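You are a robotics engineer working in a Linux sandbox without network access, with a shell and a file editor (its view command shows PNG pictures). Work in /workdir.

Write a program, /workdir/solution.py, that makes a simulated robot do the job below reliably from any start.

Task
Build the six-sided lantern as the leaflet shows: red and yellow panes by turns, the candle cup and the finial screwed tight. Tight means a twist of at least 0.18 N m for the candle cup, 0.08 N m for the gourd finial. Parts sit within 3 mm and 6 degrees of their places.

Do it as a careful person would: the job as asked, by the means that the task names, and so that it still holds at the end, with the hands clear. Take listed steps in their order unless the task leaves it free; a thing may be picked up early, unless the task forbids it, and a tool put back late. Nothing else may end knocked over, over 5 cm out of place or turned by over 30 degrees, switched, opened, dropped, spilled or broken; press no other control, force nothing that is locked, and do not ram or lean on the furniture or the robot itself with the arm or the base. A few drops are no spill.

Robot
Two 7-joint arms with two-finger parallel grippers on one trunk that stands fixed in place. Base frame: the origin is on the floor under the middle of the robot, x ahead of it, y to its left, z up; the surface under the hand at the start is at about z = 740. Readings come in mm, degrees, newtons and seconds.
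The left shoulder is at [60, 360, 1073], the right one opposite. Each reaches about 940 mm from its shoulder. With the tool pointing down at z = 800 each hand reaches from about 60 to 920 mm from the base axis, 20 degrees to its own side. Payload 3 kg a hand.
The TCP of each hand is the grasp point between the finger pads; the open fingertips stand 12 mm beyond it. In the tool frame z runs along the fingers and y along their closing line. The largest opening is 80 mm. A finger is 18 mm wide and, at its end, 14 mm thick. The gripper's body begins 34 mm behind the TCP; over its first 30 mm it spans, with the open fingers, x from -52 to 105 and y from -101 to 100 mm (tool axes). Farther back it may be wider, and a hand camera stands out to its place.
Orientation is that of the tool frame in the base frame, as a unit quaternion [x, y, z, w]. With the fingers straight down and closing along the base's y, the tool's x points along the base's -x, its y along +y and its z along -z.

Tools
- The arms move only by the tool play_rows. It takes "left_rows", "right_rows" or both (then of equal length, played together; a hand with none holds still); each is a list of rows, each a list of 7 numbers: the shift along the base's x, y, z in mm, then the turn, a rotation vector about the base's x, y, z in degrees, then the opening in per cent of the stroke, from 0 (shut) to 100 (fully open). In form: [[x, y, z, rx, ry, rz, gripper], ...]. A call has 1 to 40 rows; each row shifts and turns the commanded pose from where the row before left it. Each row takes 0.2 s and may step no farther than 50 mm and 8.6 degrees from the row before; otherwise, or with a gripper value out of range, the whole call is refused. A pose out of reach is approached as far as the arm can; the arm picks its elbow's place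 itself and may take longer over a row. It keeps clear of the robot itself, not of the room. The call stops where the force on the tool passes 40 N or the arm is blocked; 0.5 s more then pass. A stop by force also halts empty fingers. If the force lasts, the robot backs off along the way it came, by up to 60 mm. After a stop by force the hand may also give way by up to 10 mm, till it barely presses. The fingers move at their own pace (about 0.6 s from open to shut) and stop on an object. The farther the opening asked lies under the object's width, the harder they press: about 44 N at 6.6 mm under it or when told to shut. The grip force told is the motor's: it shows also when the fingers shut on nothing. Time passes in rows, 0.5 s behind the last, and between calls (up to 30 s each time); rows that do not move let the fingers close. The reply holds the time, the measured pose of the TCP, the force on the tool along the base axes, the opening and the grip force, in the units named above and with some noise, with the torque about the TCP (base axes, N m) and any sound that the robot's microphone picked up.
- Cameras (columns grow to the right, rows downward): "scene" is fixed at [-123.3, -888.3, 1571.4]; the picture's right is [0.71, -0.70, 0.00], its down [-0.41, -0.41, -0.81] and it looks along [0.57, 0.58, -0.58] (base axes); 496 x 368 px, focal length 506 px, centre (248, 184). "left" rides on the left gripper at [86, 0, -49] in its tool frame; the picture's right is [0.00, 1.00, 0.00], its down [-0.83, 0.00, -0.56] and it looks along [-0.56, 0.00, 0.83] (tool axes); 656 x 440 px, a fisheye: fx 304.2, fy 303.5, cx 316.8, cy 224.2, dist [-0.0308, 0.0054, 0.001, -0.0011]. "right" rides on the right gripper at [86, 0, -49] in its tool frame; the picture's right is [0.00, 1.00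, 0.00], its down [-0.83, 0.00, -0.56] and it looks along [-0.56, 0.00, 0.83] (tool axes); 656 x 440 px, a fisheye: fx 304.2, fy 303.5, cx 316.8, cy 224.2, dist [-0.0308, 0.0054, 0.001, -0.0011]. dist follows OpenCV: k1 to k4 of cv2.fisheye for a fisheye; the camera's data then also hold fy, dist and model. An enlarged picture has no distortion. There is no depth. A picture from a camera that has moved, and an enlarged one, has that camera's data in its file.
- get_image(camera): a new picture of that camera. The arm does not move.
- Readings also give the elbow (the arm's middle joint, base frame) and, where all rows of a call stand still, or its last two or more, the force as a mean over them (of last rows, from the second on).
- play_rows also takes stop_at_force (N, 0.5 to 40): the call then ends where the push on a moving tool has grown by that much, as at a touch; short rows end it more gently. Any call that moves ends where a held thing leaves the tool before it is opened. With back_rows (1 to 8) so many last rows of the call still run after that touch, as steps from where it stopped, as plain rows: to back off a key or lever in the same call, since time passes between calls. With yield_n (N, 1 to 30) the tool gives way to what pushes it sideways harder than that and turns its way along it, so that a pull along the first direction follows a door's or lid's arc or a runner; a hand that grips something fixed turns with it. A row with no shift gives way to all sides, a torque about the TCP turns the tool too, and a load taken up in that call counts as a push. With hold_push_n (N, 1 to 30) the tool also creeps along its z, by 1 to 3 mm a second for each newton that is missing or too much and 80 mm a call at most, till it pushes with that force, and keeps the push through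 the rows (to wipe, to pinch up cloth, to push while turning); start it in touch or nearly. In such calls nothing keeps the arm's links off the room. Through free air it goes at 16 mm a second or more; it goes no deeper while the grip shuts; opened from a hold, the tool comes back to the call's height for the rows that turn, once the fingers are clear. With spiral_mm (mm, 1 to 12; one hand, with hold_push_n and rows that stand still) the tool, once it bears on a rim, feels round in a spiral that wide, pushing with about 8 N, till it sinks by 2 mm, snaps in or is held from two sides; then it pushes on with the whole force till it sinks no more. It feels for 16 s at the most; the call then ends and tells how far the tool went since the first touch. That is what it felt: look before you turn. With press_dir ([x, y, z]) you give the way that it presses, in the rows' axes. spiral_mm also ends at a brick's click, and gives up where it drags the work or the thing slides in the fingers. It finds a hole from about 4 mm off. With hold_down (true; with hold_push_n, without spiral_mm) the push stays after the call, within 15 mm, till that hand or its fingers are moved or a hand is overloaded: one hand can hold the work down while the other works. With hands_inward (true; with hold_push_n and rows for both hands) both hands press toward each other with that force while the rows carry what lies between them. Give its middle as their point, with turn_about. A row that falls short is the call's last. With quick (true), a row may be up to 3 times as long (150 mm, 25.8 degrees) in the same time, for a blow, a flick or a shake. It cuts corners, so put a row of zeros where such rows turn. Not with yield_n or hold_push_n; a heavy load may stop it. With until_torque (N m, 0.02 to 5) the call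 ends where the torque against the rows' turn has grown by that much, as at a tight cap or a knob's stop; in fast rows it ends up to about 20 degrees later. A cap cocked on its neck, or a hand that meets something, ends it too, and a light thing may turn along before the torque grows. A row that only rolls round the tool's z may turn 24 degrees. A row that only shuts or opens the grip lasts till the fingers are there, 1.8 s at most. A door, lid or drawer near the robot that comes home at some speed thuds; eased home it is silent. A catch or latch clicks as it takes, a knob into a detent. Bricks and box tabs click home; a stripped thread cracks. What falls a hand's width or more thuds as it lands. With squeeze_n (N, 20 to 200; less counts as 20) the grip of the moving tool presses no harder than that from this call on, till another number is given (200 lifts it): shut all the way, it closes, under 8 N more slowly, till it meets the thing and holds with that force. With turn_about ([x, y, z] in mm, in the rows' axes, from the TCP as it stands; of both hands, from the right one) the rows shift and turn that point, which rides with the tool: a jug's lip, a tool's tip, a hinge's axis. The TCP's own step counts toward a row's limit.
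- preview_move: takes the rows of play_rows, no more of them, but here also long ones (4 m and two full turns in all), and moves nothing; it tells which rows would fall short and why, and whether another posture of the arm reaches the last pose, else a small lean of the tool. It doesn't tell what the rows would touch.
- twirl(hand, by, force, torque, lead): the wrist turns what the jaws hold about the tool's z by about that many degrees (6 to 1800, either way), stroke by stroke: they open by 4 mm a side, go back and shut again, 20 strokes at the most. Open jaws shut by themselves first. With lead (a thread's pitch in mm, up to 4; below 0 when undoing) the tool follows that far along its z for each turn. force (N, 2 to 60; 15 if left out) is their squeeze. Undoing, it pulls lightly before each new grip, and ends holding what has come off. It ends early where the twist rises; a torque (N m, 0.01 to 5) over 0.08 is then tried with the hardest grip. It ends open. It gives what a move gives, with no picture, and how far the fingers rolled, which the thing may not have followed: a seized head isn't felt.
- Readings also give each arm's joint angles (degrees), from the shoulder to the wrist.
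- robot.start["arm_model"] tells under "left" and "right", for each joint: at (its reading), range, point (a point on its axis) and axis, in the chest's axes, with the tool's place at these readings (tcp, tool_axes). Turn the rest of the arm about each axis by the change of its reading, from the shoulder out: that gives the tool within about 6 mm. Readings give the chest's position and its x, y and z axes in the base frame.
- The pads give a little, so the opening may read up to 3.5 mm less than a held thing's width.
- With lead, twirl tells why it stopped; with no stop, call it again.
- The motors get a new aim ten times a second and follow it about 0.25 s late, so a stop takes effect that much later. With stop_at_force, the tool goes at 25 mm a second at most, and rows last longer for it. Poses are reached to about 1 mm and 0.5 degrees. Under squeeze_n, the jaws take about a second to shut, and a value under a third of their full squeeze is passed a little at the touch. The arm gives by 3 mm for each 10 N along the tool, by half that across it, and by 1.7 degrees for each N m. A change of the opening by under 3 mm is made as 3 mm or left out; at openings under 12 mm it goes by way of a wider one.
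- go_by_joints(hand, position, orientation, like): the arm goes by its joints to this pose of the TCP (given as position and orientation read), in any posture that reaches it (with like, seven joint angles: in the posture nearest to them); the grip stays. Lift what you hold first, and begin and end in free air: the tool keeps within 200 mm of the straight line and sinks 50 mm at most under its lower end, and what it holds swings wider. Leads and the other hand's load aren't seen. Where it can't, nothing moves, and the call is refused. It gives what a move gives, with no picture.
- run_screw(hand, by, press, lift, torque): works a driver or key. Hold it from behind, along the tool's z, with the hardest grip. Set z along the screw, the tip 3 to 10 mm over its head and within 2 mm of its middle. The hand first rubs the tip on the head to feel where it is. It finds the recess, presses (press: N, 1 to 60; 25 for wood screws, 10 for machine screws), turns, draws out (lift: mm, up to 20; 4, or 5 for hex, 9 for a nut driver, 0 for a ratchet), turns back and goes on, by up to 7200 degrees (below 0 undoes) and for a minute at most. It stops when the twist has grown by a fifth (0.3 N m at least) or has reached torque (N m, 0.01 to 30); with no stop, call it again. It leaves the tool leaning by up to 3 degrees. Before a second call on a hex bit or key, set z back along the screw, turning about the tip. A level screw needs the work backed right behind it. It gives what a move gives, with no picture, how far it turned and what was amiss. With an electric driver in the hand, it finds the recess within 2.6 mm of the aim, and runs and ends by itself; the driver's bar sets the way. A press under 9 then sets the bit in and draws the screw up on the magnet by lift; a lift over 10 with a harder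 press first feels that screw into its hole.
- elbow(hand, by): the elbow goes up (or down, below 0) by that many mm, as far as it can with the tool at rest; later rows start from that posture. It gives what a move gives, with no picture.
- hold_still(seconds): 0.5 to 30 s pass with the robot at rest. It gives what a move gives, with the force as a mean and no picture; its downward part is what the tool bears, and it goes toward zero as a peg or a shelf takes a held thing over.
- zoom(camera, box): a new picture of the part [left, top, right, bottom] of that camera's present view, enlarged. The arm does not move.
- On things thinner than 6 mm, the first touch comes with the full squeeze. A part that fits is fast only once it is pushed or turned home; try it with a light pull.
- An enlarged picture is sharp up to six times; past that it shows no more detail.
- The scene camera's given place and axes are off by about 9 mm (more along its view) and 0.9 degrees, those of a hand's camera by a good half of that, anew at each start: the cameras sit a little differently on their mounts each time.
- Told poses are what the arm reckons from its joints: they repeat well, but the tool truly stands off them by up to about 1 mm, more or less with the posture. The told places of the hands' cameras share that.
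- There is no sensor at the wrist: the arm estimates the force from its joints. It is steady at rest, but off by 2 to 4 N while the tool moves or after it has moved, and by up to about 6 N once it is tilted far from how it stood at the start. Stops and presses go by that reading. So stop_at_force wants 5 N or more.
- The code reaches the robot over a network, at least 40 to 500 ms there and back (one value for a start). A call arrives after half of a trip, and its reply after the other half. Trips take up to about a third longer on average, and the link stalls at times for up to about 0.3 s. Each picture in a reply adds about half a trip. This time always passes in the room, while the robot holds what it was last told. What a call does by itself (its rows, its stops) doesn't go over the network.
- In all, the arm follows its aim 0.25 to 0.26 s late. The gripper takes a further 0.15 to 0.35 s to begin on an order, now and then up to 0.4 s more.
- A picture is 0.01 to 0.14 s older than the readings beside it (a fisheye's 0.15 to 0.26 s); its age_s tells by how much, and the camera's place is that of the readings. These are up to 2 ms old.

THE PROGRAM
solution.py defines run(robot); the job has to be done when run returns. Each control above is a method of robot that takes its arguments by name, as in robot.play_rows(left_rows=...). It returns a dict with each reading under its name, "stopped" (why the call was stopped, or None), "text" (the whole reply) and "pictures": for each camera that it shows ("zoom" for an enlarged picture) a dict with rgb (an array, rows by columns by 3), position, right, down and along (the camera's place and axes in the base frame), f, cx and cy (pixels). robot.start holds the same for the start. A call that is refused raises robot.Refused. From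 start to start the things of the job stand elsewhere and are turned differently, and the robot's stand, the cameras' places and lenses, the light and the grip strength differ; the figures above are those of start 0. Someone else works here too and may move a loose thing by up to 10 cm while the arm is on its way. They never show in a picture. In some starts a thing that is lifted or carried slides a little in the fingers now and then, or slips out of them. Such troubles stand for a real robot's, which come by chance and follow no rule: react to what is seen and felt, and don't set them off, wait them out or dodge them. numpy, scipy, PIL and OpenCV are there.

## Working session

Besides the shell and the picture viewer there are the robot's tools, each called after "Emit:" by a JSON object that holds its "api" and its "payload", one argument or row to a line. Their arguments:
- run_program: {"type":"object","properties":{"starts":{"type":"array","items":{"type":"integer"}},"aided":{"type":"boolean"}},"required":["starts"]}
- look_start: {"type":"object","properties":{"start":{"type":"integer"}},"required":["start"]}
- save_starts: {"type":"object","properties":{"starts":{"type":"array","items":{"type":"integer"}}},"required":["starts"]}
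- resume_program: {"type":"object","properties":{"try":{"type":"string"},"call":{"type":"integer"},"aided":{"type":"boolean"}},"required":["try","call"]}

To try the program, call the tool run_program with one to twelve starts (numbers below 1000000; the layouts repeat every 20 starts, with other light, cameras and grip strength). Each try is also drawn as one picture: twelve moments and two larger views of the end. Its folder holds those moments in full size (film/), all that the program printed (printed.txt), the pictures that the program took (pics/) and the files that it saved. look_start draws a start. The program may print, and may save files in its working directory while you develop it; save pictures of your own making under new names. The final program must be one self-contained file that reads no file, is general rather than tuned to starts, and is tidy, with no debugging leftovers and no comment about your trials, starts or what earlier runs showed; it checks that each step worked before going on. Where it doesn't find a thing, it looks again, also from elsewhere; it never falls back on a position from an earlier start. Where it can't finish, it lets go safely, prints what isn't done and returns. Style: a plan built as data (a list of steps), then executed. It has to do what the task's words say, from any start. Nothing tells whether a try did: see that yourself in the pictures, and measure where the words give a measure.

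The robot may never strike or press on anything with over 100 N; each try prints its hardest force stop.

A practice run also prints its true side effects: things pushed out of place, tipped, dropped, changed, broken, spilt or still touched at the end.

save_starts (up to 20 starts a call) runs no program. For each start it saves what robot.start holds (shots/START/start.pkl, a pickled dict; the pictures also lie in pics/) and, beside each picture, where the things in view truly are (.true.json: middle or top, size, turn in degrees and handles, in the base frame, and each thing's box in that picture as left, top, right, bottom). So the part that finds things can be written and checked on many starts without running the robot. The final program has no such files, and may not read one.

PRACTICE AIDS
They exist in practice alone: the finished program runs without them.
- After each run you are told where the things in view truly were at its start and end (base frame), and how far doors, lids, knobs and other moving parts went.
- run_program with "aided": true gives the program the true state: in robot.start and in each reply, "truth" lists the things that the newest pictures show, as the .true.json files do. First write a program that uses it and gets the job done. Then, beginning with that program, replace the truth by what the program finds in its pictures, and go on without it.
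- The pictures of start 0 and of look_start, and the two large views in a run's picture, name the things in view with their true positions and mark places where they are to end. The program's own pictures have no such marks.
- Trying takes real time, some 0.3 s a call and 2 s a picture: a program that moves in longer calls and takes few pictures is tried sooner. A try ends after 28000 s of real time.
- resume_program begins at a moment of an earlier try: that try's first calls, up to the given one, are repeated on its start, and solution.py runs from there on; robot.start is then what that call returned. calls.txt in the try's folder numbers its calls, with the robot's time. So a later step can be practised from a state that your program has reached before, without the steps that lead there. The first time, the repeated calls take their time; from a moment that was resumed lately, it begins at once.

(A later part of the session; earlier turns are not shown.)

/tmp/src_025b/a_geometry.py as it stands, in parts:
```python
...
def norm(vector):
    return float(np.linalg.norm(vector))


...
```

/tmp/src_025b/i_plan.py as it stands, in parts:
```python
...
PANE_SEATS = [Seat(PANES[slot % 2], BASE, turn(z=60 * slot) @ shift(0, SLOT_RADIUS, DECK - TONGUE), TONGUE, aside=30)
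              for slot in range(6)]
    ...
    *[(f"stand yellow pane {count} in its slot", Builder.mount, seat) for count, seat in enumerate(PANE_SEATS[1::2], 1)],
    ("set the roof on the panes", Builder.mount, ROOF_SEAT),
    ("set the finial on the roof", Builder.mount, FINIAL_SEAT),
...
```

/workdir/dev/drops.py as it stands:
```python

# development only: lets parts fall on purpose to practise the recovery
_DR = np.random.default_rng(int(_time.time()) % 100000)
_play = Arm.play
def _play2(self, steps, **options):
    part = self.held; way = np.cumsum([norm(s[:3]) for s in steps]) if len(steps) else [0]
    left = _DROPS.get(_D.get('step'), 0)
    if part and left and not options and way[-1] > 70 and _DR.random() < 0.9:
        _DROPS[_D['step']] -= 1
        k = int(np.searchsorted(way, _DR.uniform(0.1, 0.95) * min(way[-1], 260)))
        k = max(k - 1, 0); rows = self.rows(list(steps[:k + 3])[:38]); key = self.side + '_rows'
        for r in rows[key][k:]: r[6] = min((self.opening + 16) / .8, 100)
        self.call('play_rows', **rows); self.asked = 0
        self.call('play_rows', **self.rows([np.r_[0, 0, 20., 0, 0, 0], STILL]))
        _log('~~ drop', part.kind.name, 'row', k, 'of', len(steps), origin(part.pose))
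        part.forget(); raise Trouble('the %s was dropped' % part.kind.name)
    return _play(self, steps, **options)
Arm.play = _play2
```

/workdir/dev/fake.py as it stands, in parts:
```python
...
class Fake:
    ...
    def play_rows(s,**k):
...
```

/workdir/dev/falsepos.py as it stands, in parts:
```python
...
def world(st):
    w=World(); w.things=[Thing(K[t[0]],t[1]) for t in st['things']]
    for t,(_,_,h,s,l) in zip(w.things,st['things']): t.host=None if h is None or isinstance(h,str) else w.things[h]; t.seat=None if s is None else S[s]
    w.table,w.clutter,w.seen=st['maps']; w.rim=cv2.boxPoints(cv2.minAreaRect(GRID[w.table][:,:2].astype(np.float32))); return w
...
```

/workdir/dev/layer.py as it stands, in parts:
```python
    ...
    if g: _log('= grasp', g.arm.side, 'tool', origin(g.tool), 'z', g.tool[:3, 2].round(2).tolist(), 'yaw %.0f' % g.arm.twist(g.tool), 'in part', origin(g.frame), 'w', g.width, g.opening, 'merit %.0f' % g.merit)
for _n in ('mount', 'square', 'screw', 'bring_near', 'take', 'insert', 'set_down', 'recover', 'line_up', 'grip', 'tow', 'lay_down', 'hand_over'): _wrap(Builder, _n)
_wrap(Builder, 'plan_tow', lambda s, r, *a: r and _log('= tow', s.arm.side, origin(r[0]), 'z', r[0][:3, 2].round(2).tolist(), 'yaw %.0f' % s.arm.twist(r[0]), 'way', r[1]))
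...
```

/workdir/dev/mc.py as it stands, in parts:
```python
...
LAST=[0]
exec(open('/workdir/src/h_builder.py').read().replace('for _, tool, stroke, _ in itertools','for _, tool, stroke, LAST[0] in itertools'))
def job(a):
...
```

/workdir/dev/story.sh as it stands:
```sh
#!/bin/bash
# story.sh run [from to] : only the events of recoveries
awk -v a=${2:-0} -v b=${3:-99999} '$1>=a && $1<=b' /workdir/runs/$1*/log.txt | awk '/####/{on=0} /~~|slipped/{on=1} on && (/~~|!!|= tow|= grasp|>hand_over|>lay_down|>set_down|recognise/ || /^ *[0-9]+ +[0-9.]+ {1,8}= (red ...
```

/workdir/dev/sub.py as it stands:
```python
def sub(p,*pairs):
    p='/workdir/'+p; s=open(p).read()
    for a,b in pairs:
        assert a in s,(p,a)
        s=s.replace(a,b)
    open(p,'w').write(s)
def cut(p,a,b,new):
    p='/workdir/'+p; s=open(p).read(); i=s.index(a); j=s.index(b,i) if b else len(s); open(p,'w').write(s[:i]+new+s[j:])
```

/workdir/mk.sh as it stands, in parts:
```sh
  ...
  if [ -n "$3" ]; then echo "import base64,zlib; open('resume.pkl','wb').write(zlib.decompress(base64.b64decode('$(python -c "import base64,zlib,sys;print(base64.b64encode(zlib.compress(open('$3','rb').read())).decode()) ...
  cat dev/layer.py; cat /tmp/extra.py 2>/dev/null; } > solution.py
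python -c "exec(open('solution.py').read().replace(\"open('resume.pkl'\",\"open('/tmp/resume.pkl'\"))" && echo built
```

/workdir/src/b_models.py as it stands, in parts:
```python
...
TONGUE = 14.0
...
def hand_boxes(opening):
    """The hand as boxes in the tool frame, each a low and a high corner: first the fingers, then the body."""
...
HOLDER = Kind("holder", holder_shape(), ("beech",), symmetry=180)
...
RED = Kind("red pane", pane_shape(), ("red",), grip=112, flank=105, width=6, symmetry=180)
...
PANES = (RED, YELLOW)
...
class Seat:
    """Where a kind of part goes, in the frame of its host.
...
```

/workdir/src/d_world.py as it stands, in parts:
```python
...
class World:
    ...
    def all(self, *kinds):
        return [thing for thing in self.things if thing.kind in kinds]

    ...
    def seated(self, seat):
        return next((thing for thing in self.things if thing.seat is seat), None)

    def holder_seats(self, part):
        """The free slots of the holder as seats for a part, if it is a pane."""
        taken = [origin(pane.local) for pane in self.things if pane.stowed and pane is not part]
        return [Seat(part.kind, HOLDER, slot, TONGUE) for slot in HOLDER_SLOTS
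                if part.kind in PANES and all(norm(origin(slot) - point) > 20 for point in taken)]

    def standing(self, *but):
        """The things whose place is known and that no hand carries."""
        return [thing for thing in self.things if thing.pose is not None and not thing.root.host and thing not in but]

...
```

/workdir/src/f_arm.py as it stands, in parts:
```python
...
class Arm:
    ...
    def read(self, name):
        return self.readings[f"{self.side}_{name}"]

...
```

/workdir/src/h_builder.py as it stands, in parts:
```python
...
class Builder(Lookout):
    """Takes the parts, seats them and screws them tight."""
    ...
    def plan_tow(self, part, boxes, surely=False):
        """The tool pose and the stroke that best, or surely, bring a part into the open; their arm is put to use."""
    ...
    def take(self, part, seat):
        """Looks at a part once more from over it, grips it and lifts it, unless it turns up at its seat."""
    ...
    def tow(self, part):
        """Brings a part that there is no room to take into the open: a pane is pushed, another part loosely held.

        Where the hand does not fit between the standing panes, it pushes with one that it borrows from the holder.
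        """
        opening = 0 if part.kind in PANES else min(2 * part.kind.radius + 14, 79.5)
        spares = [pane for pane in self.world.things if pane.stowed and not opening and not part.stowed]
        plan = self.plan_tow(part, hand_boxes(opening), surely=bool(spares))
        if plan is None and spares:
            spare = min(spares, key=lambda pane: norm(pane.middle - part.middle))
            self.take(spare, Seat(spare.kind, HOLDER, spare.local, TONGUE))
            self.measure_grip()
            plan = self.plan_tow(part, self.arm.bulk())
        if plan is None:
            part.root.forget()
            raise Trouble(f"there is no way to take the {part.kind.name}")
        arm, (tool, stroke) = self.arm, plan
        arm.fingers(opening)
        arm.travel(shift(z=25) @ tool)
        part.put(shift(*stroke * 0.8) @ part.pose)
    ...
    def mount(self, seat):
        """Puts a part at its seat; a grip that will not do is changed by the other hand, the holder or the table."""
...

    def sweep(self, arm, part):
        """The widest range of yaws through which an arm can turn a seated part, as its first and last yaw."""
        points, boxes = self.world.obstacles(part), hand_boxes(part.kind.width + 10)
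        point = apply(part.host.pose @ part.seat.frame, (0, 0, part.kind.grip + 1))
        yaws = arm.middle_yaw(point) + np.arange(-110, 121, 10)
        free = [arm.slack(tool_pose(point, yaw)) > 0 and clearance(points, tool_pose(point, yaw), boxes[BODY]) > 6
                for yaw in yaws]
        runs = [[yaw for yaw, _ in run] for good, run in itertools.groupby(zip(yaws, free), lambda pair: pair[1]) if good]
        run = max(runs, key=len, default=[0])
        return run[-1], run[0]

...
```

```bash
cd /workdir && grep -E "!!|= tow|= grasp|>hand_over|>lay_down|>set_down|>tow|= (red|yellow) pane|slipped|left the" runs/028_start121/log.txt | sed 's/  */ /g' | cut -c1-150; awk '/= tow/{n=6} n&&n--' runs/028_start121/log.txt | grep play | sed 's/  */ /g' | cut -c1-190
```

```text
 343 662.5 = red pane [579.9 68.7 748. ] tilt 84.5 yaw -0.4 | err [-0.5 0.9 -2.2] true [583.0, 127.0, 756.0] tilt 84 yaw -1.0
 343 662.5 >tow red pane
 344 662.5 = grasp right tool [571.9 212.1 857.7] z [0.0, 0.0, -1.0] yaw 72 in part [ -0. 0. 112.] w 6 44.05 merit 26
 356 688.9 = tow right [549. 152.7 873.4] z [0.0, 0.0, -1.0] yaw 87 way [109.9 -4.9 0. ]
 361 708.9 >set_down 
 391 749.5 = red pane [578.3 73. 741.3] tilt 90.0 yaw 164.9 | err [-0.3 1.5 -1.7] true [594.0, 129.0, 743.0] tilt 90 yaw -15.0
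 391 749.5 >tow red pane
 392 749.5 = grasp right tool [487.9 163.1 856.1] z [0.0, 0.0, -1.0] yaw 73 in part [ 0. 0. 112.] w 6 44.05 merit 30
 402 769.3 = tow right [541.9 58.8 853.9] z [-0.0, -0.0, -1.0] yaw 200 way [64.4 76.5 0. ]
 408 798.0 >set_down 
 432 833.3 = red pane [617.5 145.2 742.6] tilt 91.0 yaw -7.2 | err [ 0. 1.3 -1.5] true [625.0, 203.0, 743.0] tilt 90 yaw -7.0
 432 833.3 >tow red pane
 435 856.9 = grasp left tool [593.7 280.6 855.8] z [-0.0, -0.0, -1.0] yaw -108 in part [ -0. 0. 112.] w 6 44.05 merit 19
 445 871.7 = tow left [582.4 157.8 852.4] z [0.0, 0.0, -1.0] yaw 78 way [38.1 12.2 0. ]
 451 893.1 >set_down 
 479 935.8 = red pane [657.9 150.4 740.9] tilt 90.0 yaw -173.4 | err [ 0.1 0.5 -2.1] true [651.0, 209.0, 743.0] tilt 90 yaw 7.0
 480 935.8 = grasp left tool [651.1 210. 754.6] z [0.03, -0.26, -0.97] yaw -83 in part [ 0. 13.7 60. ] w 50.0 74.0 merit -18
 483 943.9 = red pane [658. 148.6 741.2] tilt 90.0 yaw -173.5 | err [ 0.2 -1.3 -1.8] true [651.0, 209.0, 743.0] tilt 90 yaw 7.0
 488 954.2 >hand_over 
 488 954.2 >set_down 
 488 954.2 >lay_down 
 505 989.9 = red pane [ 496.4 -196.4 741.7] tilt 90.0 yaw 176.0 | err [-0.4 0.9 -1.3] true [501.0, -138.0, 743.0] tilt 90 yaw -3.0
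 507 1001.1 = grasp right tool [ 502.4 -111.6 754.6] z [0.02, 0.26, -0.97] yaw 86 in part [-0. 13. 85.] w 50.0 74.0 merit -18
 510 1008.5 = red pane [ 497.7 -194.6 740.3] tilt 90.0 yaw 177.0 | err [-0.2 2.8 -2.7] true [501.0, -138.0, 743.0] tilt 90 yaw -3.0
 515 1019.2 >hand_over 
 516 1020.6 play 18 {} -> row 4 (right held thing left the tool; the c [ 501.9 -109.5 888.4] yaw 87 F [1.1, 0.3, -0.6] T [-0.1, 0.11, 0.15] w 28.1
 516 1020.6 !! hand_over the red pane slipped out of the fingers
 530 1045.8 = red pane [ 483.7 -181.8 741. ] tilt 90.0 yaw 158.7 | err [ 0.3 0.7 -2. ] true [505.0, -127.0, 743.0] tilt 90 yaw -21.0
 531 1045.8 = grasp right tool [ 514.5 -102.6 754.6] z [0.09, 0.24, -0.97] yaw 69 in part [ 0. 13.6 85. ] w 50.0 74.0 merit -12
 534 1052.0 = red pane [ 484.6 -179.8 740.2] tilt 90.0 yaw 158.8 | err [ 1.1 2.6 -2.8] true [505.0, -127.0, 743.0] tilt 90 yaw -21.0
 539 1062.4 >hand_over 
 580 1127.6 = red pane [584.5 -38.9 757.3] tilt 0.0 yaw 145.3 | err [ 0.5 1.1 -0.2] true [584.0, -40.0, 817.0] tilt 0 yaw -35.0
 359 701.9 play 16 {'stop_at_force': 6} -> [549.2 153.1 869.8] yaw 87 F [-0.1, -0.2, 5.0] T [-0.07, 0.16, 0.15] w 5.9
 360 707.1 play 23 {'stop_at_force': 15} -> [658.9 148.5 867.6] yaw 87 F [-0.5, 1.4, 0.1] T [-0.09, 0.0, 0.18] w 5.9
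 405 790.3 play 16 {'stop_at_force': 6} -> row 16 (right force changed by as much as wa [541.6 58.5 851.9] yaw 200 F [1.0, -0.8, 3.1] T [0.19, 0.13, 0.14] w 5.9
 407 796.2 play 22 {'stop_at_force': 15} -> [606.2 133.7 852.6] yaw 200 F [-1.3, -0.2, 0.2] T [0.16, -0.26, 0.2] w 5.9
 448 887.9 play 17 {'stop_at_force': 6} -> row 17 (left force changed by as much as was [583.4 158.1 849.9] yaw 78 F [-0.6, 1.5, 1.1] T [0.0, 0.07, -0.03] w 5.9
 450 891.4 play 10 {'stop_at_force': 15} -> [620.8 171.1 850.9] yaw 78 F [-2.1, -0.9, -1.0] T [0.14, -0.15, -0.09] w 5.9
```

```bash
cd /workdir && sleep 420; cat /tmp/mc.txt
```

```text
Counter({'on': 44, 'lay on': 25, 'tow on': 11, 'borrow on': 8, 'tow FAIL no plan': 1, 'borrow borrow borrow borrow borrow lay on': 1, 'borrow lay on': 1})
('start101', 11, 'tow FAIL no plan', 9110, 23)
157
```

```bash
cd /workdir && cat > /tmp/ed4.py <<'EOF'
exec(open('/workdir/dev/sub.py').read())
sub('src/h_builder.py',
 ('''        Where the hand does not fit between the standing panes, it pushes with one that it borrows from the holder.
        """
        opening = 0 if part.kind in PANES else min(2 * part.kind.radius + 14, 79.5)
        spares = [pane for pane in self.world.things if pane.stowed and not opening and not part.stowed]
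        plan = self.plan_tow(part, hand_boxes(opening), surely=bool(spares))
        if plan is None and spares:
            spare = min(spares, key=lambda pane: norm(pane.middle - part.middle))
            self.take(spare, Seat(spare.kind, HOLDER, spare.local, TONGUE))
''','''        Where the hand does not fit between the standing panes, it borrows one of them to push with.
        """
        opening = 0 if part.kind in PANES else min(2 * part.kind.radius + 14, 79.5)
        spares = [pane for pane in self.world.all(*PANES) if pane.host and not (opening or part.host)]
        plan = self.plan_tow(part, hand_boxes(opening), surely=any(pane.stowed for pane in spares))
        if plan is None and spares:
            spare = min(spares, key=lambda pane: (not pane.stowed, pane.kind is RED and not pane.stowed,
                                                  norm(pane.middle - part.middle)))
            self.take(spare, self.world.holder_seats(spare)[0])
'''),
 ('''    def sweep(self, arm, part):''','''    def refill(self, seats):
        """Fills those of the seats that a borrowed part has left empty."""
        for seat in seats:
            if not self.world.seated(seat):
                self.mount(seat)

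    def sweep(self, arm, part):'''))
sub('src/i_plan.py',
 ('''    ("set the roof on the panes"''','''    ("have a pane in every slot", Builder.refill, PANE_SEATS),
    ("set the roof on the panes"'''))
sub('dev/layer.py',("'mount', 'square',","'mount', 'refill', 'square',"))
EOF
python /tmp/ed4.py; grep -n "len(x) *> *2" dev/*.py | cut -c1-140
```

```text
dev/falsepos.py:2:S=[x[2] for x in PLAN if len(x)>2]; K={k.name:k for k in (BASE,HOLDER,LEAFLET,ROOF,RED,YELLOW,PAN,CUP,CANDLE,FINIAL)}
dev/layer.py:96:    S = [x[2] for x in PLAN if len(x) > 2]
dev/layer.py:101:    st = _pickle.load(open(path, 'rb')); w = builder.world; S = [x[2] for x in PLAN if len(x) > 2]
```

```bash
cd /workdir && cat > /tmp/ed5.py <<'EOF'
exec(open('/workdir/dev/sub.py').read())
sub('src/h_builder.py',
 ('''        spares = [pane for pane in self.world.all(*PANES) if pane.host and not (opening or part.host)]
        plan = self.plan_tow(part, hand_boxes(opening), surely=any(pane.stowed for pane in spares))
        if plan is None and spares:
            spare = min(spares, key=lambda pane: (not pane.stowed, pane.kind is RED and not pane.stowed,
                                                  norm(pane.middle - part.middle)))
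''','''        spares = self.world.spare_panes(part.kind) if part.kind in PANES and not part.stowed else []
        plan = self.plan_tow(part, hand_boxes(opening), surely=bool(spares))
        if plan is None and spares:
            spare = min(spares, key=lambda pane: norm(pane.middle - part.middle))
'''))
sub('src/d_world.py',('''    def standing(self''','''    def spare_panes(self, kind):
        """The panes in the holder or, once that is empty, those of a kind in the base."""
        return [pane for pane in self.things if pane.stowed] or [pane for pane in self.all(kind) if pane.seat]

    def standing(self'''))
sub('dev/layer.py',("if len(x) > 2]","if len(x) > 2 and isinstance(x[2], Seat)]"))
sub('dev/falsepos.py',("if len(x)>2]","if len(x)>2 and isinstance(x[2],Seat)]"))
EOF
python /tmp/ed5.py; { echo "_DROPS={1:1,2:1,5:1,13:1,14:1}"; cat dev/drops.py; } > /tmp/extra.py; ./mk.sh
sed -i 's/= (red|yellow) pane\/)/= (red|yellow|drip|candle|finial|roof|base)\/)/' dev/story.sh; cat dev/story.sh | tail -1 | cut -c1-330
```

```text
built
awk -v a=${2:-0} -v b=${3:-99999} '$1>=a && $1<=b' /workdir/runs/$1*/log.txt | awk '/####/{on=0} /~~|slipped/{on=1} on && (/~~|!!|= tow|= grasp|>hand_over|>lay_down|>set_down|recognise/ || /^ *[0-9]+ +[0-9.]+ {1,8}= (red|yellow|drip|candle|finial|roof|base)/)' | sed 's/  */ /g; s/^ //; s/^\([0-9]*\) [0-9.]* /\1 /; s/\.[0-9]\([] 
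```

Emit:
{"api": "run_program", "payload": {
  "starts": [105,126,127,129],
  "aided": true
}}

```text
start 105: the program ran to its end; ended at 1403 s after 866 calls; force stops 0; side effects: none; picture: runs/029_start105/film.png
truly, at the start (base frame, mm): lantern base middle [676.0, 43.0, 763.0], turned -92.0 degrees; drip pan middle [538.0, -86.0, 746.0], turned -90.0 degrees; battery candle middle [580.0, -335.0, 775.0], turned 112.0 degrees; red lantern pane middle [738.0, 337.0, 806.0], turned -125.0 degrees; yellow lantern pane middle [792.0, 299.0, 806.0], turned -125.0 degrees; red lantern pane middle [696.0, 278.0, 806.0], turned -125.0 degrees; yellow lantern pane middle [750.0, 240.0, 806.0], turned -125.0 degrees; red lantern pane middle [709.0, 181.0, 806.0], turned -125.0 degrees; yellow lantern pane middle [655.0, 219.0, 806.0], turned -125.0 degrees; lantern roof middle [732.0, -240.0, 772.0], turned 164.0 degrees; candle cup middle [590.0, -201.0, 757.0], turned 11.0 degrees; gourd finial middle [563.0, 11.0, 753.0], turned 121.0 degrees; steel infuser middle [653.0, -380.0, 759.0], turned -90.0 degrees; panel holder middle [719.0, 262.0, 750.0], turned -125.0 degrees; small pitcher middle [548.0, -410.0, 771.0], turned -110.0 degrees; small clay pot middle [753.0, -419.0, 765.0], turned -78.0 degrees
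truly, at the end (base frame, mm): lantern base middle [676.0, 44.0, 763.0], turned -95.0 degrees; drip pan middle [676.0, 43.0, 778.0], turned -66.0 degrees; battery candle middle [676.0, 44.0, 827.0], turned 85.0 degrees; red lantern pane middle [723.0, 40.0, 817.0], turned -96.0 degrees; yellow lantern pane middle [703.0, 83.0, 817.0], turned -36.0 degrees; red lantern pane middle [648.0, 5.0, 817.0], turned -36.0 degrees; yellow lantern pane middle [696.0, 1.0, 817.0], turned -156.0 degrees; red lantern pane middle [656.0, 88.0, 817.0], turned -156.0 degrees; yellow lantern pane middle [628.0, 49.0, 817.0], turned -96.0 degrees; lantern roof middle [675.0, 44.0, 900.0], turned -155.0 degrees; candle cup middle [676.0, 44.0, 791.0], turned 64.0 degrees; gourd finial middle [675.0, 44.0, 939.0], turned -138.0 degrees; tasting cup middle [528.0, -520.0, 756.0], turned -90.0 degrees; tasting cup middle [523.0, -610.0, 756.0], turned -90.0 degrees; small pitcher middle [548.0, -410.0, 771.0], turned -110.0 degrees; tasting cup middle [533.0, -705.0, 756.0], turned -90.0 degrees
lay the drip pan over the stud: the drip pan was dropped
lay the drip pan over the stud: the fingers shut to 0 mm instead of 52 mm
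set the candle cup on the stud: the candle cup was dropped
stand the candle in the cup: the candle was dropped
stand the candle in the cup: the fingers met something on their way down
set the roof on the panes: the roof was dropped
set the finial on the roof: the finial was dropped
The lantern is built.

start 126: the program ran to its end; ended at 1363 s after 723 calls; force stops 1, the hardest at 340 N; side effects: none; picture: runs/029_start126/film.png
truly, at the start (base frame, mm): lantern base middle [745.0, -142.0, 763.0], turned 179.0 degrees; drip pan middle [665.0, -260.0, 746.0], turned -103.0 degrees; battery candle middle [507.0, -492.0, 775.0], turned 107.0 degrees; red lantern pane middle [555.0, 139.0, 806.0], turned -87.0 degrees; yellow lantern pane middle [621.0, 142.0, 806.0], turned -87.0 degrees; red lantern pane middle [558.0, 67.0, 806.0], turned -87.0 degrees; yellow lantern pane middle [624.0, 70.0, 806.0], turned -87.0 degrees; red lantern pane middle [628.0, -2.0, 806.0], turned -87.0 degrees; yellow lantern pane middle [562.0, -5.0, 806.0], turned -87.0 degrees; lantern roof middle [764.0, -415.0, 772.0], turned 170.0 degrees; candle cup middle [558.0, -415.0, 757.0], turned -90.0 degrees; gourd finial middle [517.0, -346.0, 753.0], turned -81.0 degrees; panel holder middle [586.0, 68.0, 750.0], turned -87.0 degrees
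truly, at the end (base frame, mm): lantern base middle [721.0, -139.0, 763.0], turned 156.0 degrees; drip pan middle [720.0, -139.0, 778.0], turned -100.0 degrees; battery candle middle [721.0, -140.0, 827.0], turned 149.0 degrees; red lantern pane middle [769.0, -135.0, 817.0], turned -85.0 degrees; yellow lantern pane middle [741.0, -96.0, 817.0], turned -25.0 degrees; red lantern pane middle [702.0, -183.0, 817.0], turned -24.0 degrees; yellow lantern pane middle [749.0, -178.0, 817.0], turned -144.0 degrees; red lantern pane middle [693.0, -101.0, 817.0], turned -144.0 degrees; yellow lantern pane middle [674.0, -145.0, 817.0], turned -84.0 degrees; lantern roof middle [721.0, -140.0, 900.0], turned 156.0 degrees; candle cup middle [721.0, -139.0, 791.0], turned -98.0 degrees; gourd finial middle [721.0, -140.0, 939.0], turned -15.0 degrees; small pitcher middle [548.0, -610.0, 771.0], turned -110.0 degrees; tasting cup middle [528.0, -720.0, 756.0], turned -90.0 degrees
lay the drip pan over the stud: the drip pan was dropped
set the candle cup on the stud: the candle cup was dropped
screw the candle cup tight: the fingers shut to 0 mm instead of 29 mm
stand the candle in the cup: the candle was dropped
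set the roof on the panes: the roof was dropped
set the finial on the roof: the finial was dropped
The lantern is built.

start 127: the program ran to its end; ended at 1326 s after 759 calls; force stops 0; side effects: none; picture: runs/029_start127/film.png
truly, at the start (base frame, mm): lantern base middle [646.0, -11.0, 763.0], turned -102.0 degrees; drip pan middle [513.0, -64.0, 746.0], turned 5.0 degrees; battery candle middle [425.0, -277.0, 775.0], turned 106.0 degrees; red lantern pane middle [656.0, 280.0, 806.0], turned -89.0 degrees; yellow lantern pane middle [722.0, 281.0, 806.0], turned -89.0 degrees; red lantern pane middle [657.0, 208.0, 806.0], turned -89.0 degrees; yellow lantern pane middle [723.0, 209.0, 806.0], turned -89.0 degrees; red lantern pane middle [725.0, 137.0, 806.0], turned -89.0 degrees; yellow lantern pane middle [659.0, 136.0, 806.0], turned -89.0 degrees; lantern roof middle [702.0, -246.0, 772.0], turned -108.0 degrees; candle cup middle [509.0, -253.0, 757.0], turned 56.0 degrees; gourd finial middle [523.0, -194.0, 753.0], turned 143.0 degrees; panel holder middle [685.0, 208.0, 750.0], turned -89.0 degrees; steel infuser middle [603.0, -430.0, 759.0], turned -90.0 degrees; small clay pot middle [703.0, -469.0, 765.0], turned -78.0 degrees; leaflet middle [951.0, 22.0, 873.0], turned -88.0 degrees
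truly, at the end (base frame, mm): lantern base middle [648.0, -12.0, 763.0], turned -112.0 degrees; drip pan middle [648.0, -12.0, 778.0], turned -8.0 degrees; battery candle middle [648.0, -13.0, 827.0], turned 166.0 degrees; red lantern pane middle [685.0, 17.0, 817.0], turned -53.0 degrees; yellow lantern pane middle [641.0, 35.0, 817.0], turned -173.0 degrees; red lantern pane middle [655.0, -60.0, 817.0], turned -173.0 degrees; yellow lantern pane middle [692.0, -30.0, 817.0], turned -113.0 degrees; red lantern pane middle [603.0, 5.0, 817.0], turned -113.0 degrees; yellow lantern pane middle [610.0, -42.0, 817.0], turned -53.0 degrees; lantern roof middle [648.0, -12.0, 900.0], turned -52.0 degrees; candle cup middle [648.0, -12.0, 791.0], turned 31.0 degrees; gourd finial middle [648.0, -12.0, 939.0], turned -68.0 degrees; small pitcher middle [498.0, -460.0, 771.0], turned -110.0 degrees; tasting cup middle [478.0, -570.0, 756.0], turned -90.0 degrees; tasting cup middle [473.0, -660.0, 756.0], turned -90.0 degrees; clay pot lid middle [598.0, -515.0, 753.0], turned -90.0 degrees
lay the drip pan over the stud: the drip pan was dropped
set the candle cup on the stud: the candle cup was dropped
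stand the candle in the cup: the candle was dropped
stand the candle in the cup: the fingers met something on their way down
set the roof on the panes: the roof was dropped
set the finial on the roof: the finial was dropped
The lantern is built.

start 129: the program ran to its end; ended at 1317 s after 696 calls; force stops 0; side effects: none; picture: runs/029_start129/film.png
truly, at the start (base frame, mm): lantern base middle [644.0, -100.0, 763.0], turned 87.0 degrees; drip pan middle [504.0, -129.0, 746.0], turned 25.0 degrees; battery candle middle [551.0, -380.0, 775.0], turned 71.0 degrees; red lantern pane middle [540.0, 218.0, 806.0], turned -119.0 degrees; yellow lantern pane middle [597.0, 185.0, 806.0], turned -119.0 degrees; red lantern pane middle [504.0, 155.0, 806.0], turned -119.0 degrees; yellow lantern pane middle [562.0, 122.0, 806.0], turned -119.0 degrees; red lantern pane middle [526.0, 60.0, 806.0], turned -119.0 degrees; yellow lantern pane middle [469.0, 92.0, 806.0], turned -119.0 degrees; lantern roof middle [674.0, -325.0, 772.0], turned 92.0 degrees; candle cup middle [490.0, -223.0, 757.0], turned 53.0 degrees; gourd finial middle [497.0, -317.0, 753.0], turned 133.0 degrees; panel holder middle [528.0, 141.0, 750.0], turned -119.0 degrees; leaflet middle [895.0, -153.0, 873.0], turned -97.0 degrees; steel infuser middle [603.0, -480.0, 759.0], turned -90.0 degrees; small clay pot middle [703.0, -519.0, 765.0], turned -78.0 degrees
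truly, at the end (base frame, mm): lantern base middle [643.0, -101.0, 763.0], turned 74.0 degrees; drip pan middle [644.0, -101.0, 778.0], turned 2.0 degrees; battery candle middle [643.0, -101.0, 827.0], turned 68.0 degrees; red lantern pane middle [678.0, -68.0, 817.0], turned -47.0 degrees; yellow lantern pane middle [632.0, -54.0, 817.0], turned -167.0 degrees; red lantern pane middle [655.0, -148.0, 817.0], turned -167.0 degrees; yellow lantern pane middle [609.0, -134.0, 817.0], turned -47.0 degrees; red lantern pane middle [597.0, -88.0, 817.0], turned -107.0 degrees; yellow lantern pane middle [689.0, -115.0, 817.0], turned -107.0 degrees; lantern roof middle [643.0, -101.0, 900.0], turned 134.0 degrees; candle cup middle [643.0, -101.0, 791.0], turned 22.0 degrees; gourd finial middle [643.0, -101.0, 939.0], turned 121.0 degrees; small pitcher middle [498.0, -510.0, 771.0], turned -110.0 degrees; tasting cup middle [478.0, -620.0, 756.0], turned -90.0 degrees; tasting cup middle [473.0, -710.0, 756.0], turned -90.0 degrees; steel infuser middle [603.0, -480.0, 759.0], turned -90.0 degrees
lay the drip pan over the stud: the drip pan was dropped
set the candle cup on the stud: the candle cup was dropped
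stand the candle in the cup: the candle was dropped
set the roof on the panes: the roof slipped out of the fingers
set the roof on the panes: the roof was dropped
set the finial on the roof: the finial was dropped
The lantern is built.
```

```bash
cd /workdir; grep -n -E "force|!!|~~" runs/029_start126/log.txt | grep -v "changed by as much" | sed 's/  */ /g' | cut -c1-200 | grep -v "stop_at_force': [0-9]*} -> \[" | head -30; cat dev/lg.sh
```

```text
63: 44 94.8 ~~ drop drip pan row 0 of 10 [ 664.9 -260.1 818.7]
64: 44 94.8 !! line_up the drip pan was dropped
113: 97 188.3 ~~ drop candle cup row 6 of 16 [ 659.9 -266.1 820.4]
114: 97 188.3 !! line_up the candle cup was dropped
172: 202 406.1 play 40 {'hold_push_n': 12, 'until_torque': 0.3} -> row 28 (right force passed its limit at 340 [ 730.9 -139.5 829.1] yaw 56 F [0.1, 0.8, -5.9] T [-0.07, 0.09, 0.0] w 28.4
175: 217 427.3 !! screw the fingers shut to 0 mm instead of 29 mm
211: 272 507.9 ~~ drop candle row 0 of 18 [ 506.4 -492.5 841.8]
212: 272 507.9 !! line_up the candle was dropped
453: 516 929.5 ~~ drop roof row 3 of 14 [ 764.3 -416.9 910.1]
454: 516 929.5 !! line_up the roof was dropped
505: 563 1015.3 ~~ drop finial row 4 of 24 [ 510.4 -329.5 1003.4]
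506: 563 1015.3 !! line_up the finial was dropped
#!/bin/bash
# lg.sh run from to : compact log between call numbers
awk -v a=$2 -v b=$3 '$1>=a && $1<=b' /workdir/runs/$1*/log.txt | grep -v -e "squeeze_n" -e "'stop_at_force': \(10\|8\)} ->  " -e '>grip' -e '>line_up' -e '>plan_grasp' -e '>measure_grip' | sed "s/ T \[[^]]*\]//; s/'stop_at_force'/saf/; s/'hold_push_n'/push/; s/'until_torque'/ut/; s/  */ /g" | cut -c1-${W:-175}
```

```bash
cd /workdir && W=150 dev/story.sh 029_start126 | head -60
```

```text
44 ~~ drop drip pan row 0 of 10 [ 664 -260 818]
58 recognise drip pan False 0.85 [ 666 -259 741] tilt 0 yaw 177.0
58 = drip pan [ 666 -259 741] tilt 0 yaw 177 | err [ 0 -0 1] true [666, -259, 746] tilt 0 yaw -102.0
59 = grasp right tool [ 666 -259 755] z [0, -0, -1] yaw -63 in part [ 0. 0. 14.] w 52 76 merit 30
62 = drip pan [ 667. -260 740] tilt 0 yaw 177 | err [ 1. -1 0] true [666, -259, 746] tilt 0 yaw -102.0
71 = base [ 745 -142 740] tilt 0 yaw 58 | err [ 0 -0 0] true [745, -142, 763] tilt 0 yaw 179.0
85 = drip pan [ 745 -142 773. ] tilt 0 yaw -166 | err [ 1 -1 1. ] true [744, -141, 778] tilt 0 yaw -88.0
97 ~~ drop candle cup row 6 of 16 [ 659 -266 820]
111 recognise candle cup False 0.89 [ 632 -307 741] tilt 0 yaw -166.2
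111 = candle cup [ 632 -307 741] tilt 0 yaw -166 | err [ 0 -0 1] true [632, -307, 757] tilt 0 yaw -79.0
112 = grasp right tool [ 632 -307 767] z [0, -0, -1] yaw -61 in part [ 0. 0. 26] w 29 53 merit 30
115 = candle cup [ 633. -308 740] tilt 0 yaw -166 | err [ 1. -1 0] true [632, -307, 757] tilt 0 yaw -79.0
124 = base [ 745 -142 740] tilt 0 yaw 58 | err [ 0 -0 0] true [745, -142, 763] tilt 0 yaw 179.0
132 = candle cup [ 745 -141 780] tilt 0 yaw -151 | err [ 0 -0 1] true [745, -141, 796] tilt 0 yaw -63.0
272 ~~ drop candle row 0 of 18 [ 506 -492 841]
286 recognise candle False 0.72 [ 564. -533 752] tilt 90 yaw -126.0
286 recognise candle True 0.87 [ 521 -503. 751] tilt 89 yaw 58.9
286 = candle [ 521 -503. 751] tilt 89 yaw 58 | err [-0 -0 0] true [550, -523, 751] tilt 90 yaw 55.0
287 = grasp right tool [ 557. -528 755] z [0.41, -0, -0.86] yaw 144 in part [ 3 0 44. ] w 22 46 merit -10
290 = candle [ 521 -502 751. ] tilt 89 yaw 61 | err [-0 0 0] true [550, -523, 751] tilt 90 yaw 55.0
295 >hand_over 
295 >set_down 
295 >lay_down 
312 recognise candle False 0.94 [ 508 -146 753] tilt 90 yaw 67.5
312 = candle [ 508 -146 753] tilt 90 yaw 67 | err [-0 -0 1] true [541, -159, 751] tilt 90 yaw 68.0
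313 = grasp right tool [ 548 -163 755] z [-0.47, 0.19, -0.86] yaw -22 in part [-0. 2 44. ] w 22 46 merit 10
316 = candle [ 509 -146 750] tilt 89 yaw 67 | err [ 0 -1 -0] true [541, -159, 751] tilt 90 yaw 68.0
333 = base [ 720 -138 741] tilt 0 yaw 36 | err [-0 0 1] true [721, -139, 763] tilt 0 yaw 156.0
347 = candle [ 721 -139 793] tilt 0 yaw 95 | err [ 0 -0 1] true [721, -139, 827] tilt 0 yaw 149.0
516 ~~ drop roof row 3 of 14 [ 764 -416 910]
530 recognise roof False 0.65 [ 766 -417 741. ] tilt 0 yaw -10.1
530 recognise roof True 0.60 [ 766 -417 741] tilt 0 yaw -10.1
530 = roof [ 766 -417 741. ] tilt 0 yaw -10 | err [-0 -0 1. ] true [767, -417, 772] tilt 0 yaw 170.0
531 = grasp right tool [ 766 -417 792] z [0, -0, -1] yaw -10 in part [ 0. 0. 51] w 30 54 merit 30
534 = roof [ 767 -417 740] tilt 0 yaw -10 | err [ 0 -0 0] true [767, -417, 772] tilt 0 yaw 170.0
543 = base [ 722 -140 740] tilt 0 yaw 36 | err [ 1 -0 0] true [721, -140, 763] tilt 0 yaw 157.0
551 = roof [ 721. -140 868] tilt 0 yaw -23 | err [ 0. -1 0] true [721, -139, 900] tilt 0 yaw 156.0
563 ~~ drop finial row 4 of 24 [ 510 -329 1003]
577 recognise finial False 0.34 [ 485 -381 755. ] tilt 92 yaw 98.9
577 recognise finial True 0.83 [ 486 -383. 758] tilt 108 yaw 93.5
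577 = finial [ 486 -383. 758] tilt 108 yaw 93 | err [-0 -0 1] true [504, -377, 751] tilt 108 yaw -122.0
578 = grasp right tool [ 496 -380 755] z [-0.72, -0.21, -0.66] yaw 16 in part [ 0. 0. 11.] w 27 51 merit 10
581 = finial [ 487 -383 756] tilt 108 yaw 93 | err [ 0 -1. -0] true [504, -377, 751] tilt 108 yaw -122.0
590 = roof [ 720 -139 868] tilt 0 yaw -23 | err [-0 -0 0] true [721, -139, 900] tilt 0 yaw 156.0
598 = finial [ 721. -139 927. ] tilt 0 yaw 126 | err [ 1. -0 1. ] true [720, -139, 945] tilt 0 yaw -15.0
```

```bash
cd /workdir && awk '$1>=132 && $1<=262' runs/029_start126/log.txt | sed 's/  */ /g' | cut -c1-210; grep -E "^20[0-3] " runs/029_start126/calls.txt; ls runs/029_start126 | grep -v "^o0\|state" | head
```

```text
 132 250.2 fits ['0.79', '0.91'] state [ 0.1 -0.2 -1. 0.1 -0.1 0.3]
 132 250.2 = candle cup [ 745.6 -141.9 780.9] tilt 0.0 yaw -151.8 | err [ 0.6 -0.9 1.9] true [745.0, -141.0, 796.0] tilt 0 yaw -63.0
 132 250.2 #### step 3 screw the candle cup tight
 132 250.2 >screw candle cup
 144 272.2 mean torque 0.05 [ 746. -142.6 849.6] yaw 183
 144 272.2 >check base
 145 272.2 fits ['0.75'] state [-0.7 0.1 0.9 0. 0. 0. ]
 145 272.2 = base [ 744.9 -141.8 740.9] tilt 0.0 yaw 58.3 | err [-0.1 -0.8 0.9] true [745.0, -141.0, 763.0] tilt 0 yaw 179.0
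 145 272.2 >grip 
 146 274.4 play 5 {'stop_at_force': 10} -> [ 744.6 -142.1 829.8] yaw 183 F [0.8, 0.5, -0.9] T [-0.2, 0.18, 0.04] w 41.8
 147 276.4 play 6 {'stop_at_force': 8} -> [ 745.1 -141.1 813.4] yaw 183 F [-0.4, 0.3, -0.7] T [-0.04, 0.08, 0.05] w 41.8
 149 279.0 play 3 {'stop_at_force': 7} -> [ 745.1 -141.1 809.7] yaw 183 F [0.3, 0.2, -0.5] T [-0.12, 0.18, 0.07] w 41.8
 150 280.6 play 2 {'squeeze_n': 40} -> [ 745.2 -141.2 809.9] yaw 183 F [0.4, 0.1, -0.1] T [-0.12, 0.17, 0.06] w 29.0
 151 287.1 play 29 {'hold_push_n': 12, 'until_torque': 0.3} -> [ 745.6 -141.2 808.5] yaw -47 F [-4.1, -4.0, 11.3] T [0.04, 0.05, 0.14] w 28.8
 157 297.9 play 2 {'squeeze_n': 40} -> [ 744.7 -141.5 809.3] yaw 182 F [-0.8, -0.3, 0.2] T [-0.01, 0.16, 0.02] w 29.0
 158 306.0 play 29 {'hold_push_n': 12, 'until_torque': 0.3} -> [ 746.2 -142.2 807.6] yaw -47 F [-2.4, -1.8, 13.0] T [-0.19, 0.05, 0.03] w 29.0
 164 316.9 play 2 {'squeeze_n': 40} -> [ 745. -141.8 807.3] yaw 182 F [1.0, 0.6, 0.8] T [-0.08, 0.09, -0.09] w 28.3
 165 324.9 play 29 {'hold_push_n': 12, 'until_torque': 0.3} -> row 20 (right torque grew by the amount aske [ 744.9 -141.9 807. ] yaw 35 F [-2.2, -0.2, 1.0] T [-0.02, -0.22, 0.03] w 28.3
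 175 336.7 mean torque 0.04 [ 745. -141.8 806.9] yaw 19
 180 344.6 play 2 {'squeeze_n': 40} -> [ 745.1 -142. 806.8] yaw 182 F [-0.1, -0.2, -0.2] T [-0.11, -0.02, 0.12] w 29.2
 181 351.2 play 29 {'hold_push_n': 12, 'until_torque': 0.3} -> [ 746.1 -141.7 805.7] yaw -48 F [-2.2, -2.3, 12.6] T [0.03, 0.19, 0.13] w 29.2
 186 360.1 play 2 {'squeeze_n': 40} -> [ 745.1 -141.9 805.5] yaw 183 F [-1.5, 0.4, -1.0] T [-0.17, -0.03, 0.09] w 28.4
 187 368.3 play 29 {'hold_push_n': 12, 'until_torque': 0.3} -> [ 746.1 -141.8 804.6] yaw -47 F [-2.1, -1.2, 9.9] T [-0.31, 0.21, 0.08] w 28.3
 193 378.4 play 2 {'squeeze_n': 40} -> [ 745.5 -141.9 804.6] yaw 183 F [-0.3, 0.2, -2.4] T [-0.07, -0.06, 0.07] w 29.0
 194 387.2 play 40 {'hold_push_n': 12, 'until_torque': 0.3} -> [ 746.3 -142. 803.5] yaw -17 F [-4.5, -4.1, 12.9] T [-0.2, 0.04, 0.09] w 29.0
 195 389.1 play 6 {'hold_push_n': 12, 'until_torque': 0.3} -> [ 746.2 -142.1 803.4] yaw -48 F [-2.5, -1.9, 11.3] T [-0.14, 0.27, 0.14] w 29.0
 201 399.9 play 2 {'squeeze_n': 40} -> [ 745. -141.7 803.6] yaw 183 F [-1.1, -0.6, -0.3] T [-0.05, -0.1, 0.02] w 29.2
 202 406.1 play 40 {'hold_push_n': 12, 'until_torque': 0.3} -> row 28 (right force passed its limit at 340 [ 730.9 -139.5 829.1] yaw 56 F [0.1, 0.8, -5.9] T [-0.07, 0.09, 0.0] w 28.4
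 212 417.9 mean torque 0.09 [ 730.6 -139.2 801.9] yaw 40
 217 427.3 play 2 {'squeeze_n': 40} -> [ 745. -142.1 804.2] yaw 182 F [-0.7, 0.7, -0.6] T [-0.03, 0.1, -0.01] w 0.0
 217 427.3 !! screw the fingers shut to 0 mm instead of 29 mm
 217 427.3 >recover 
 219 431.7 play 11 {'stop_at_force': 20} -> [ 745.3 -141.5 850.6] yaw 182 F [-1.0, -0.1, -0.2] T [-0.05, -0.08, 0.03] w 10.1
 219 431.7 >screw candle cup
 231 447.3 mean torque 0.08 [ 744.6 -141.9 843.2] yaw 183
 231 447.3 >check base
 232 447.3 fits ['0.09', '0.82'] state [-25. 1.1 0.5 0. 0. -15.3]
 232 447.3 = base [ 719.9 -140.7 740.5] tilt 0.0 yaw 43.0 | err [-0.1 -0.7 0.5] true [720.0, -140.0, 763.0] tilt 0 yaw 163.0
 232 447.3 >grip 
 233 450.2 play 8 {'stop_at_force': 10} -> [ 720.7 -141. 824.4] yaw 183 F [-1.4, -0.2, -0.5] T [-0.05, -0.17, 0.09] w 41.0
 234 452.2 play 6 {'stop_at_force': 8} -> [ 719.8 -140. 805.7] yaw 183 F [-0.3, 0.0, -0.8] T [-0.01, -0.02, 0.04] w 41.0
 240 459.7 play 4 {'stop_at_force': 7} -> [ 719.5 -140.9 803.7] yaw 183 F [-1.3, 0.2, -1.4] T [-0.17, -0.12, 0.08] w 41.0
 241 461.2 play 2 {'squeeze_n': 40} -> [ 719.5 -140.9 803.8] yaw 183 F [-1.1, 0.6, -1.3] T [-0.18, -0.1, 0.09] w 28.6
 242 463.4 play 40 {'hold_push_n': 12, 'until_torque': 0.3} -> row 6 (right torque grew by the amount asked [ 721. -140.2 803.1] yaw 161 F [-2.4, -0.6, 0.4] T [0.23, -0.21, 0.08] w 28.6
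 252 475.4 mean torque 0.44 [ 724.1 -140. 802.7] yaw 146
 257 481.8 >confirm candle cup
 259 483.7 fits ['0.84', '0.91'] state [-0.2 0.4 -0.3 -0.1 -0. 0.4]
 259 483.7 = candle cup [ 720.8 -139.8 774.9] tilt 0.0 yaw 35.8 | err [-0.2 -0.8 0.9] true [721.0, -139.0, 791.0] tilt 0 yaw -98.0
 259 483.7 #### step 4 bring the base within reach of the panes
 259 483.7 >bring_near 
 259 483.7 #### step 5 stand the candle in the cup
 259 483.7 >mount candle
 259 483.7 >take candle candle
 259 483.7 >plan_grasp candle
 260 483.7 = grasp right tool [ 506.4 -491.8 783.7] z [0.0, -0.0, -1.0] yaw -76 in part [ 0. 0. 44.] w 22 46 merit 30
 262 493.8 >check candle
200 398.3 s play_rows
201 399.9 s play_rows
202 406.1 s play_rows
203 407.3 s play_rows
calls.txt
film
film.png
log.txt
map.png
pics
printed.txt
solution.py
```

```bash
cd /workdir && grep -l "until_torque" runs/*/log.txt | wc -l; grep "passed its limit\|blocked" runs/0[12]*/log.txt | sed 's/  */ /g' | cut -c1-220 | tail -20; cat runs/029_start126/printed.txt | head; ls runs/029_start126/film; ls runs/029_start126/pics | head -3; ls runs/029_start126/pics | wc -l
```

```text
41
runs/020_start47/log.txt: 152 307.4 play 12 {} -> row 12 (right force passed its limit at 40 N [644.8 -11.7 796.5] yaw 164 F [-0.2, -0.7, 0.4] T [0.05, 0.04, -0.09] w 37.7
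runs/025_start100/log.txt: 275 422.9 play 2 {'squeeze_n': 40} -> row 1 (right force passed its limit at 40 N [611.3 112.6 856.3] yaw 52 F [1.3, 0.8, 1.0] T [-0.11, 0.13, -0.07] w 6.0
runs/025_start110/log.txt: 346 566.0 play 2 {'squeeze_n': 40} -> row 1 (right force passed its limit at 43 N [ 633.6 -209.2 789.1] yaw -9 F [-0.7, -0.8, -1.1] T [0.2, -0.14, -0.08] w 29.2
runs/025_start114/log.txt: 33 85.0 play 6 {'stop_at_force': 8} -> row 6 (right force passed its limit at 40 N [416.5 -30.4 758.7] yaw 48 F [0.1, -1.0, 1.2] T [-0.12, 0.04, 0.28] w 76.0
runs/029_start126/log.txt: 202 406.1 play 40 {'hold_push_n': 12, 'until_torque': 0.3} -> row 28 (right force passed its limit at 340 [ 730.9 -139.5 829.1] yaw 56 F [0.1, 0.8, -5.9] T [-0.07, 0.09, 0.0] w 28.4
lay the drip pan over the stud: the drip pan was dropped
set the candle cup on the stud: the candle cup was dropped
screw the candle cup tight: the fingers shut to 0 mm instead of 29 mm
stand the candle in the cup: the candle was dropped
set the roof on the panes: the roof was dropped
set the finial on the roof: the finial was dropped
The lantern is built.
00_0s.png
01_51s.png
02_102s.png
03_151s.png
04_222s.png
05_314s.png
06_482s.png
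07_667s.png
08_824s.png
09_963s.png
10_1191s.png
11_1363s.png
000_left.json
000_left.png
000_right.json
228
```

```bash
cd /workdir && cat > solution.py <<'EOF'
def run(robot):
    r = robot.play_rows(right_rows=[[0,0,0,0,0,-5.0,0]]*40, hold_push_n=12, until_torque=0.3)
    print(r['text'])
    r = robot.get_image(camera='right')
    print([ (t['name'],t['centre'],t.get('yaw')) for t in r['truth'] if 'base' in t['name'] or 'cup' in t['name']])
EOF
```

```text
(no output)
```

Emit:
{"api": "resume_program", "payload": {
  "try": "029_start126",
  "call": 201,
  "aided": true
}}

```text
start 126: the program ran to its end; ended at 407 s after 2 calls; force stops 1, the hardest at 340 N; side effects: lantern cup is still touched; picture: runs/030_start126/film.png
truly, at the start (base frame, mm): lantern base middle [745.0, -142.0, 763.0], turned 179.0 degrees; drip pan middle [665.0, -260.0, 746.0], turned -103.0 degrees; battery candle middle [507.0, -492.0, 775.0], turned 107.0 degrees; red lantern pane middle [555.0, 139.0, 806.0], turned -87.0 degrees; yellow lantern pane middle [621.0, 142.0, 806.0], turned -87.0 degrees; red lantern pane middle [558.0, 67.0, 806.0], turned -87.0 degrees; yellow lantern pane middle [624.0, 70.0, 806.0], turned -87.0 degrees; red lantern pane middle [628.0, -2.0, 806.0], turned -87.0 degrees; yellow lantern pane middle [562.0, -5.0, 806.0], turned -87.0 degrees; lantern roof middle [764.0, -415.0, 772.0], turned 170.0 degrees; candle cup middle [558.0, -415.0, 757.0], turned -90.0 degrees; gourd finial middle [517.0, -346.0, 753.0], turned -81.0 degrees; panel holder middle [586.0, 68.0, 750.0], turned -87.0 degrees
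truly, at the end (base frame, mm): lantern base middle [729.0, -141.0, 789.0], turned 169.0 degrees; drip pan middle [728.0, -141.0, 804.0], turned -89.0 degrees; battery candle middle [507.0, -492.0, 775.0], turned 107.0 degrees; red lantern pane middle [555.0, 139.0, 806.0], turned -87.0 degrees; yellow lantern pane middle [621.0, 142.0, 806.0], turned -87.0 degrees; red lantern pane middle [558.0, 67.0, 806.0], turned -87.0 degrees; yellow lantern pane middle [624.0, 70.0, 806.0], turned -87.0 degrees; red lantern pane middle [628.0, -2.0, 806.0], turned -87.0 degrees; yellow lantern pane middle [562.0, -5.0, 806.0], turned -87.0 degrees; lantern roof middle [764.0, -415.0, 772.0], turned 170.0 degrees; candle cup middle [730.0, -141.0, 817.0], turned -49.0 degrees; gourd finial middle [517.0, -346.0, 753.0], turned -81.0 degrees; leaflet middle [980.0, -194.0, 873.0], turned -86.0 degrees; panel holder middle [586.0, 68.0, 750.0], turned -87.0 degrees; steel infuser middle [653.0, -580.0, 759.0], turned -90.0 degrees
t: 406.1
left_position: [379.7, 520.4, 1120.0]
left_orientation: [-0.001, 1.0, 0.0, 0.001]
left_wrist_force: [0.6, 0.8, 0.1]
left_torque: [-0.15, -0.22, -0.01]
left_grip_width: 79.9
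left_gripper_force: 0.1
left_joint angles: [-3.5, -38.8, -19.5, 145.4, -12.6, 72.1, -14.9]
left_elbow: [-78.9, 379.2, 1368.0]
right_position: [730.8, -139.5, 828.9]
right_orientation: [-0.47, 0.883, 0.015, -0.006]
right_wrist_force: [0.1, 0.8, -5.9]
right_torque: [-0.07, 0.09, 0.0]
right_grip_width: 28.4
right_gripper_force: 39.0
right_joint angles: [9.5, 45.8, 10.3, 87.3, -7.6, 48.7, -34.2]
right_elbow: [337.0, -299.0, 1234.9]
right joints allow a turn about the tool's z of: [180.0, -190.0]
chest position: [0.8, 0.3, 1072.9]
chest axes: [[1.0, 0.0001, -0.0007], [-0.0001, 1.0, -0.0004], [0.0007, 0.0004, 1.0]]
stops so far: 1, the hardest at 340 N
stopped in row 28 (right hand): the force on the tool passed its limit at 340 N (the readings are from after the stop); the commanded pose is now the measured one
[('lantern base', [729.0, -139.0, 791.0], 169.0), ('candle cup', [730.0, -140.0, 819.0], -49.0)]
```

```bash
cd /workdir && cat > solution.py <<'EOF'
import numpy as np
def show(robot, r, pic=False):
    q = r['right_orientation']
    s = [r['t'], r['right_position'], 'yaw %.1f' % (2*np.degrees(np.arctan2(-q[0], q[1]))), r['right_wrist_force'], r['right_torque'], r['right_grip_width'], (r['stopped'] or '')[:70]]
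    if pic:
        g = robot.get_image(camera='right')
        s += [(t['centre'], t.get('yaw')) for t in g['truth'] if 'base' in t['name'] or 'candle cup' in t['name']]
    print(*s)
def run(robot):
    show(robot, robot.play_rows(right_rows=[[0,0,0,0,0,-5.0,0]]*23, hold_push_n=12, until_torque=0.3), True)
    for k in range(7):
        show(robot, robot.play_rows(right_rows=[[0,0,0,0,0,-2.0,0]]*2, hold_push_n=12, until_torque=0.3), True)
EOF
```

```text
(no output)
```

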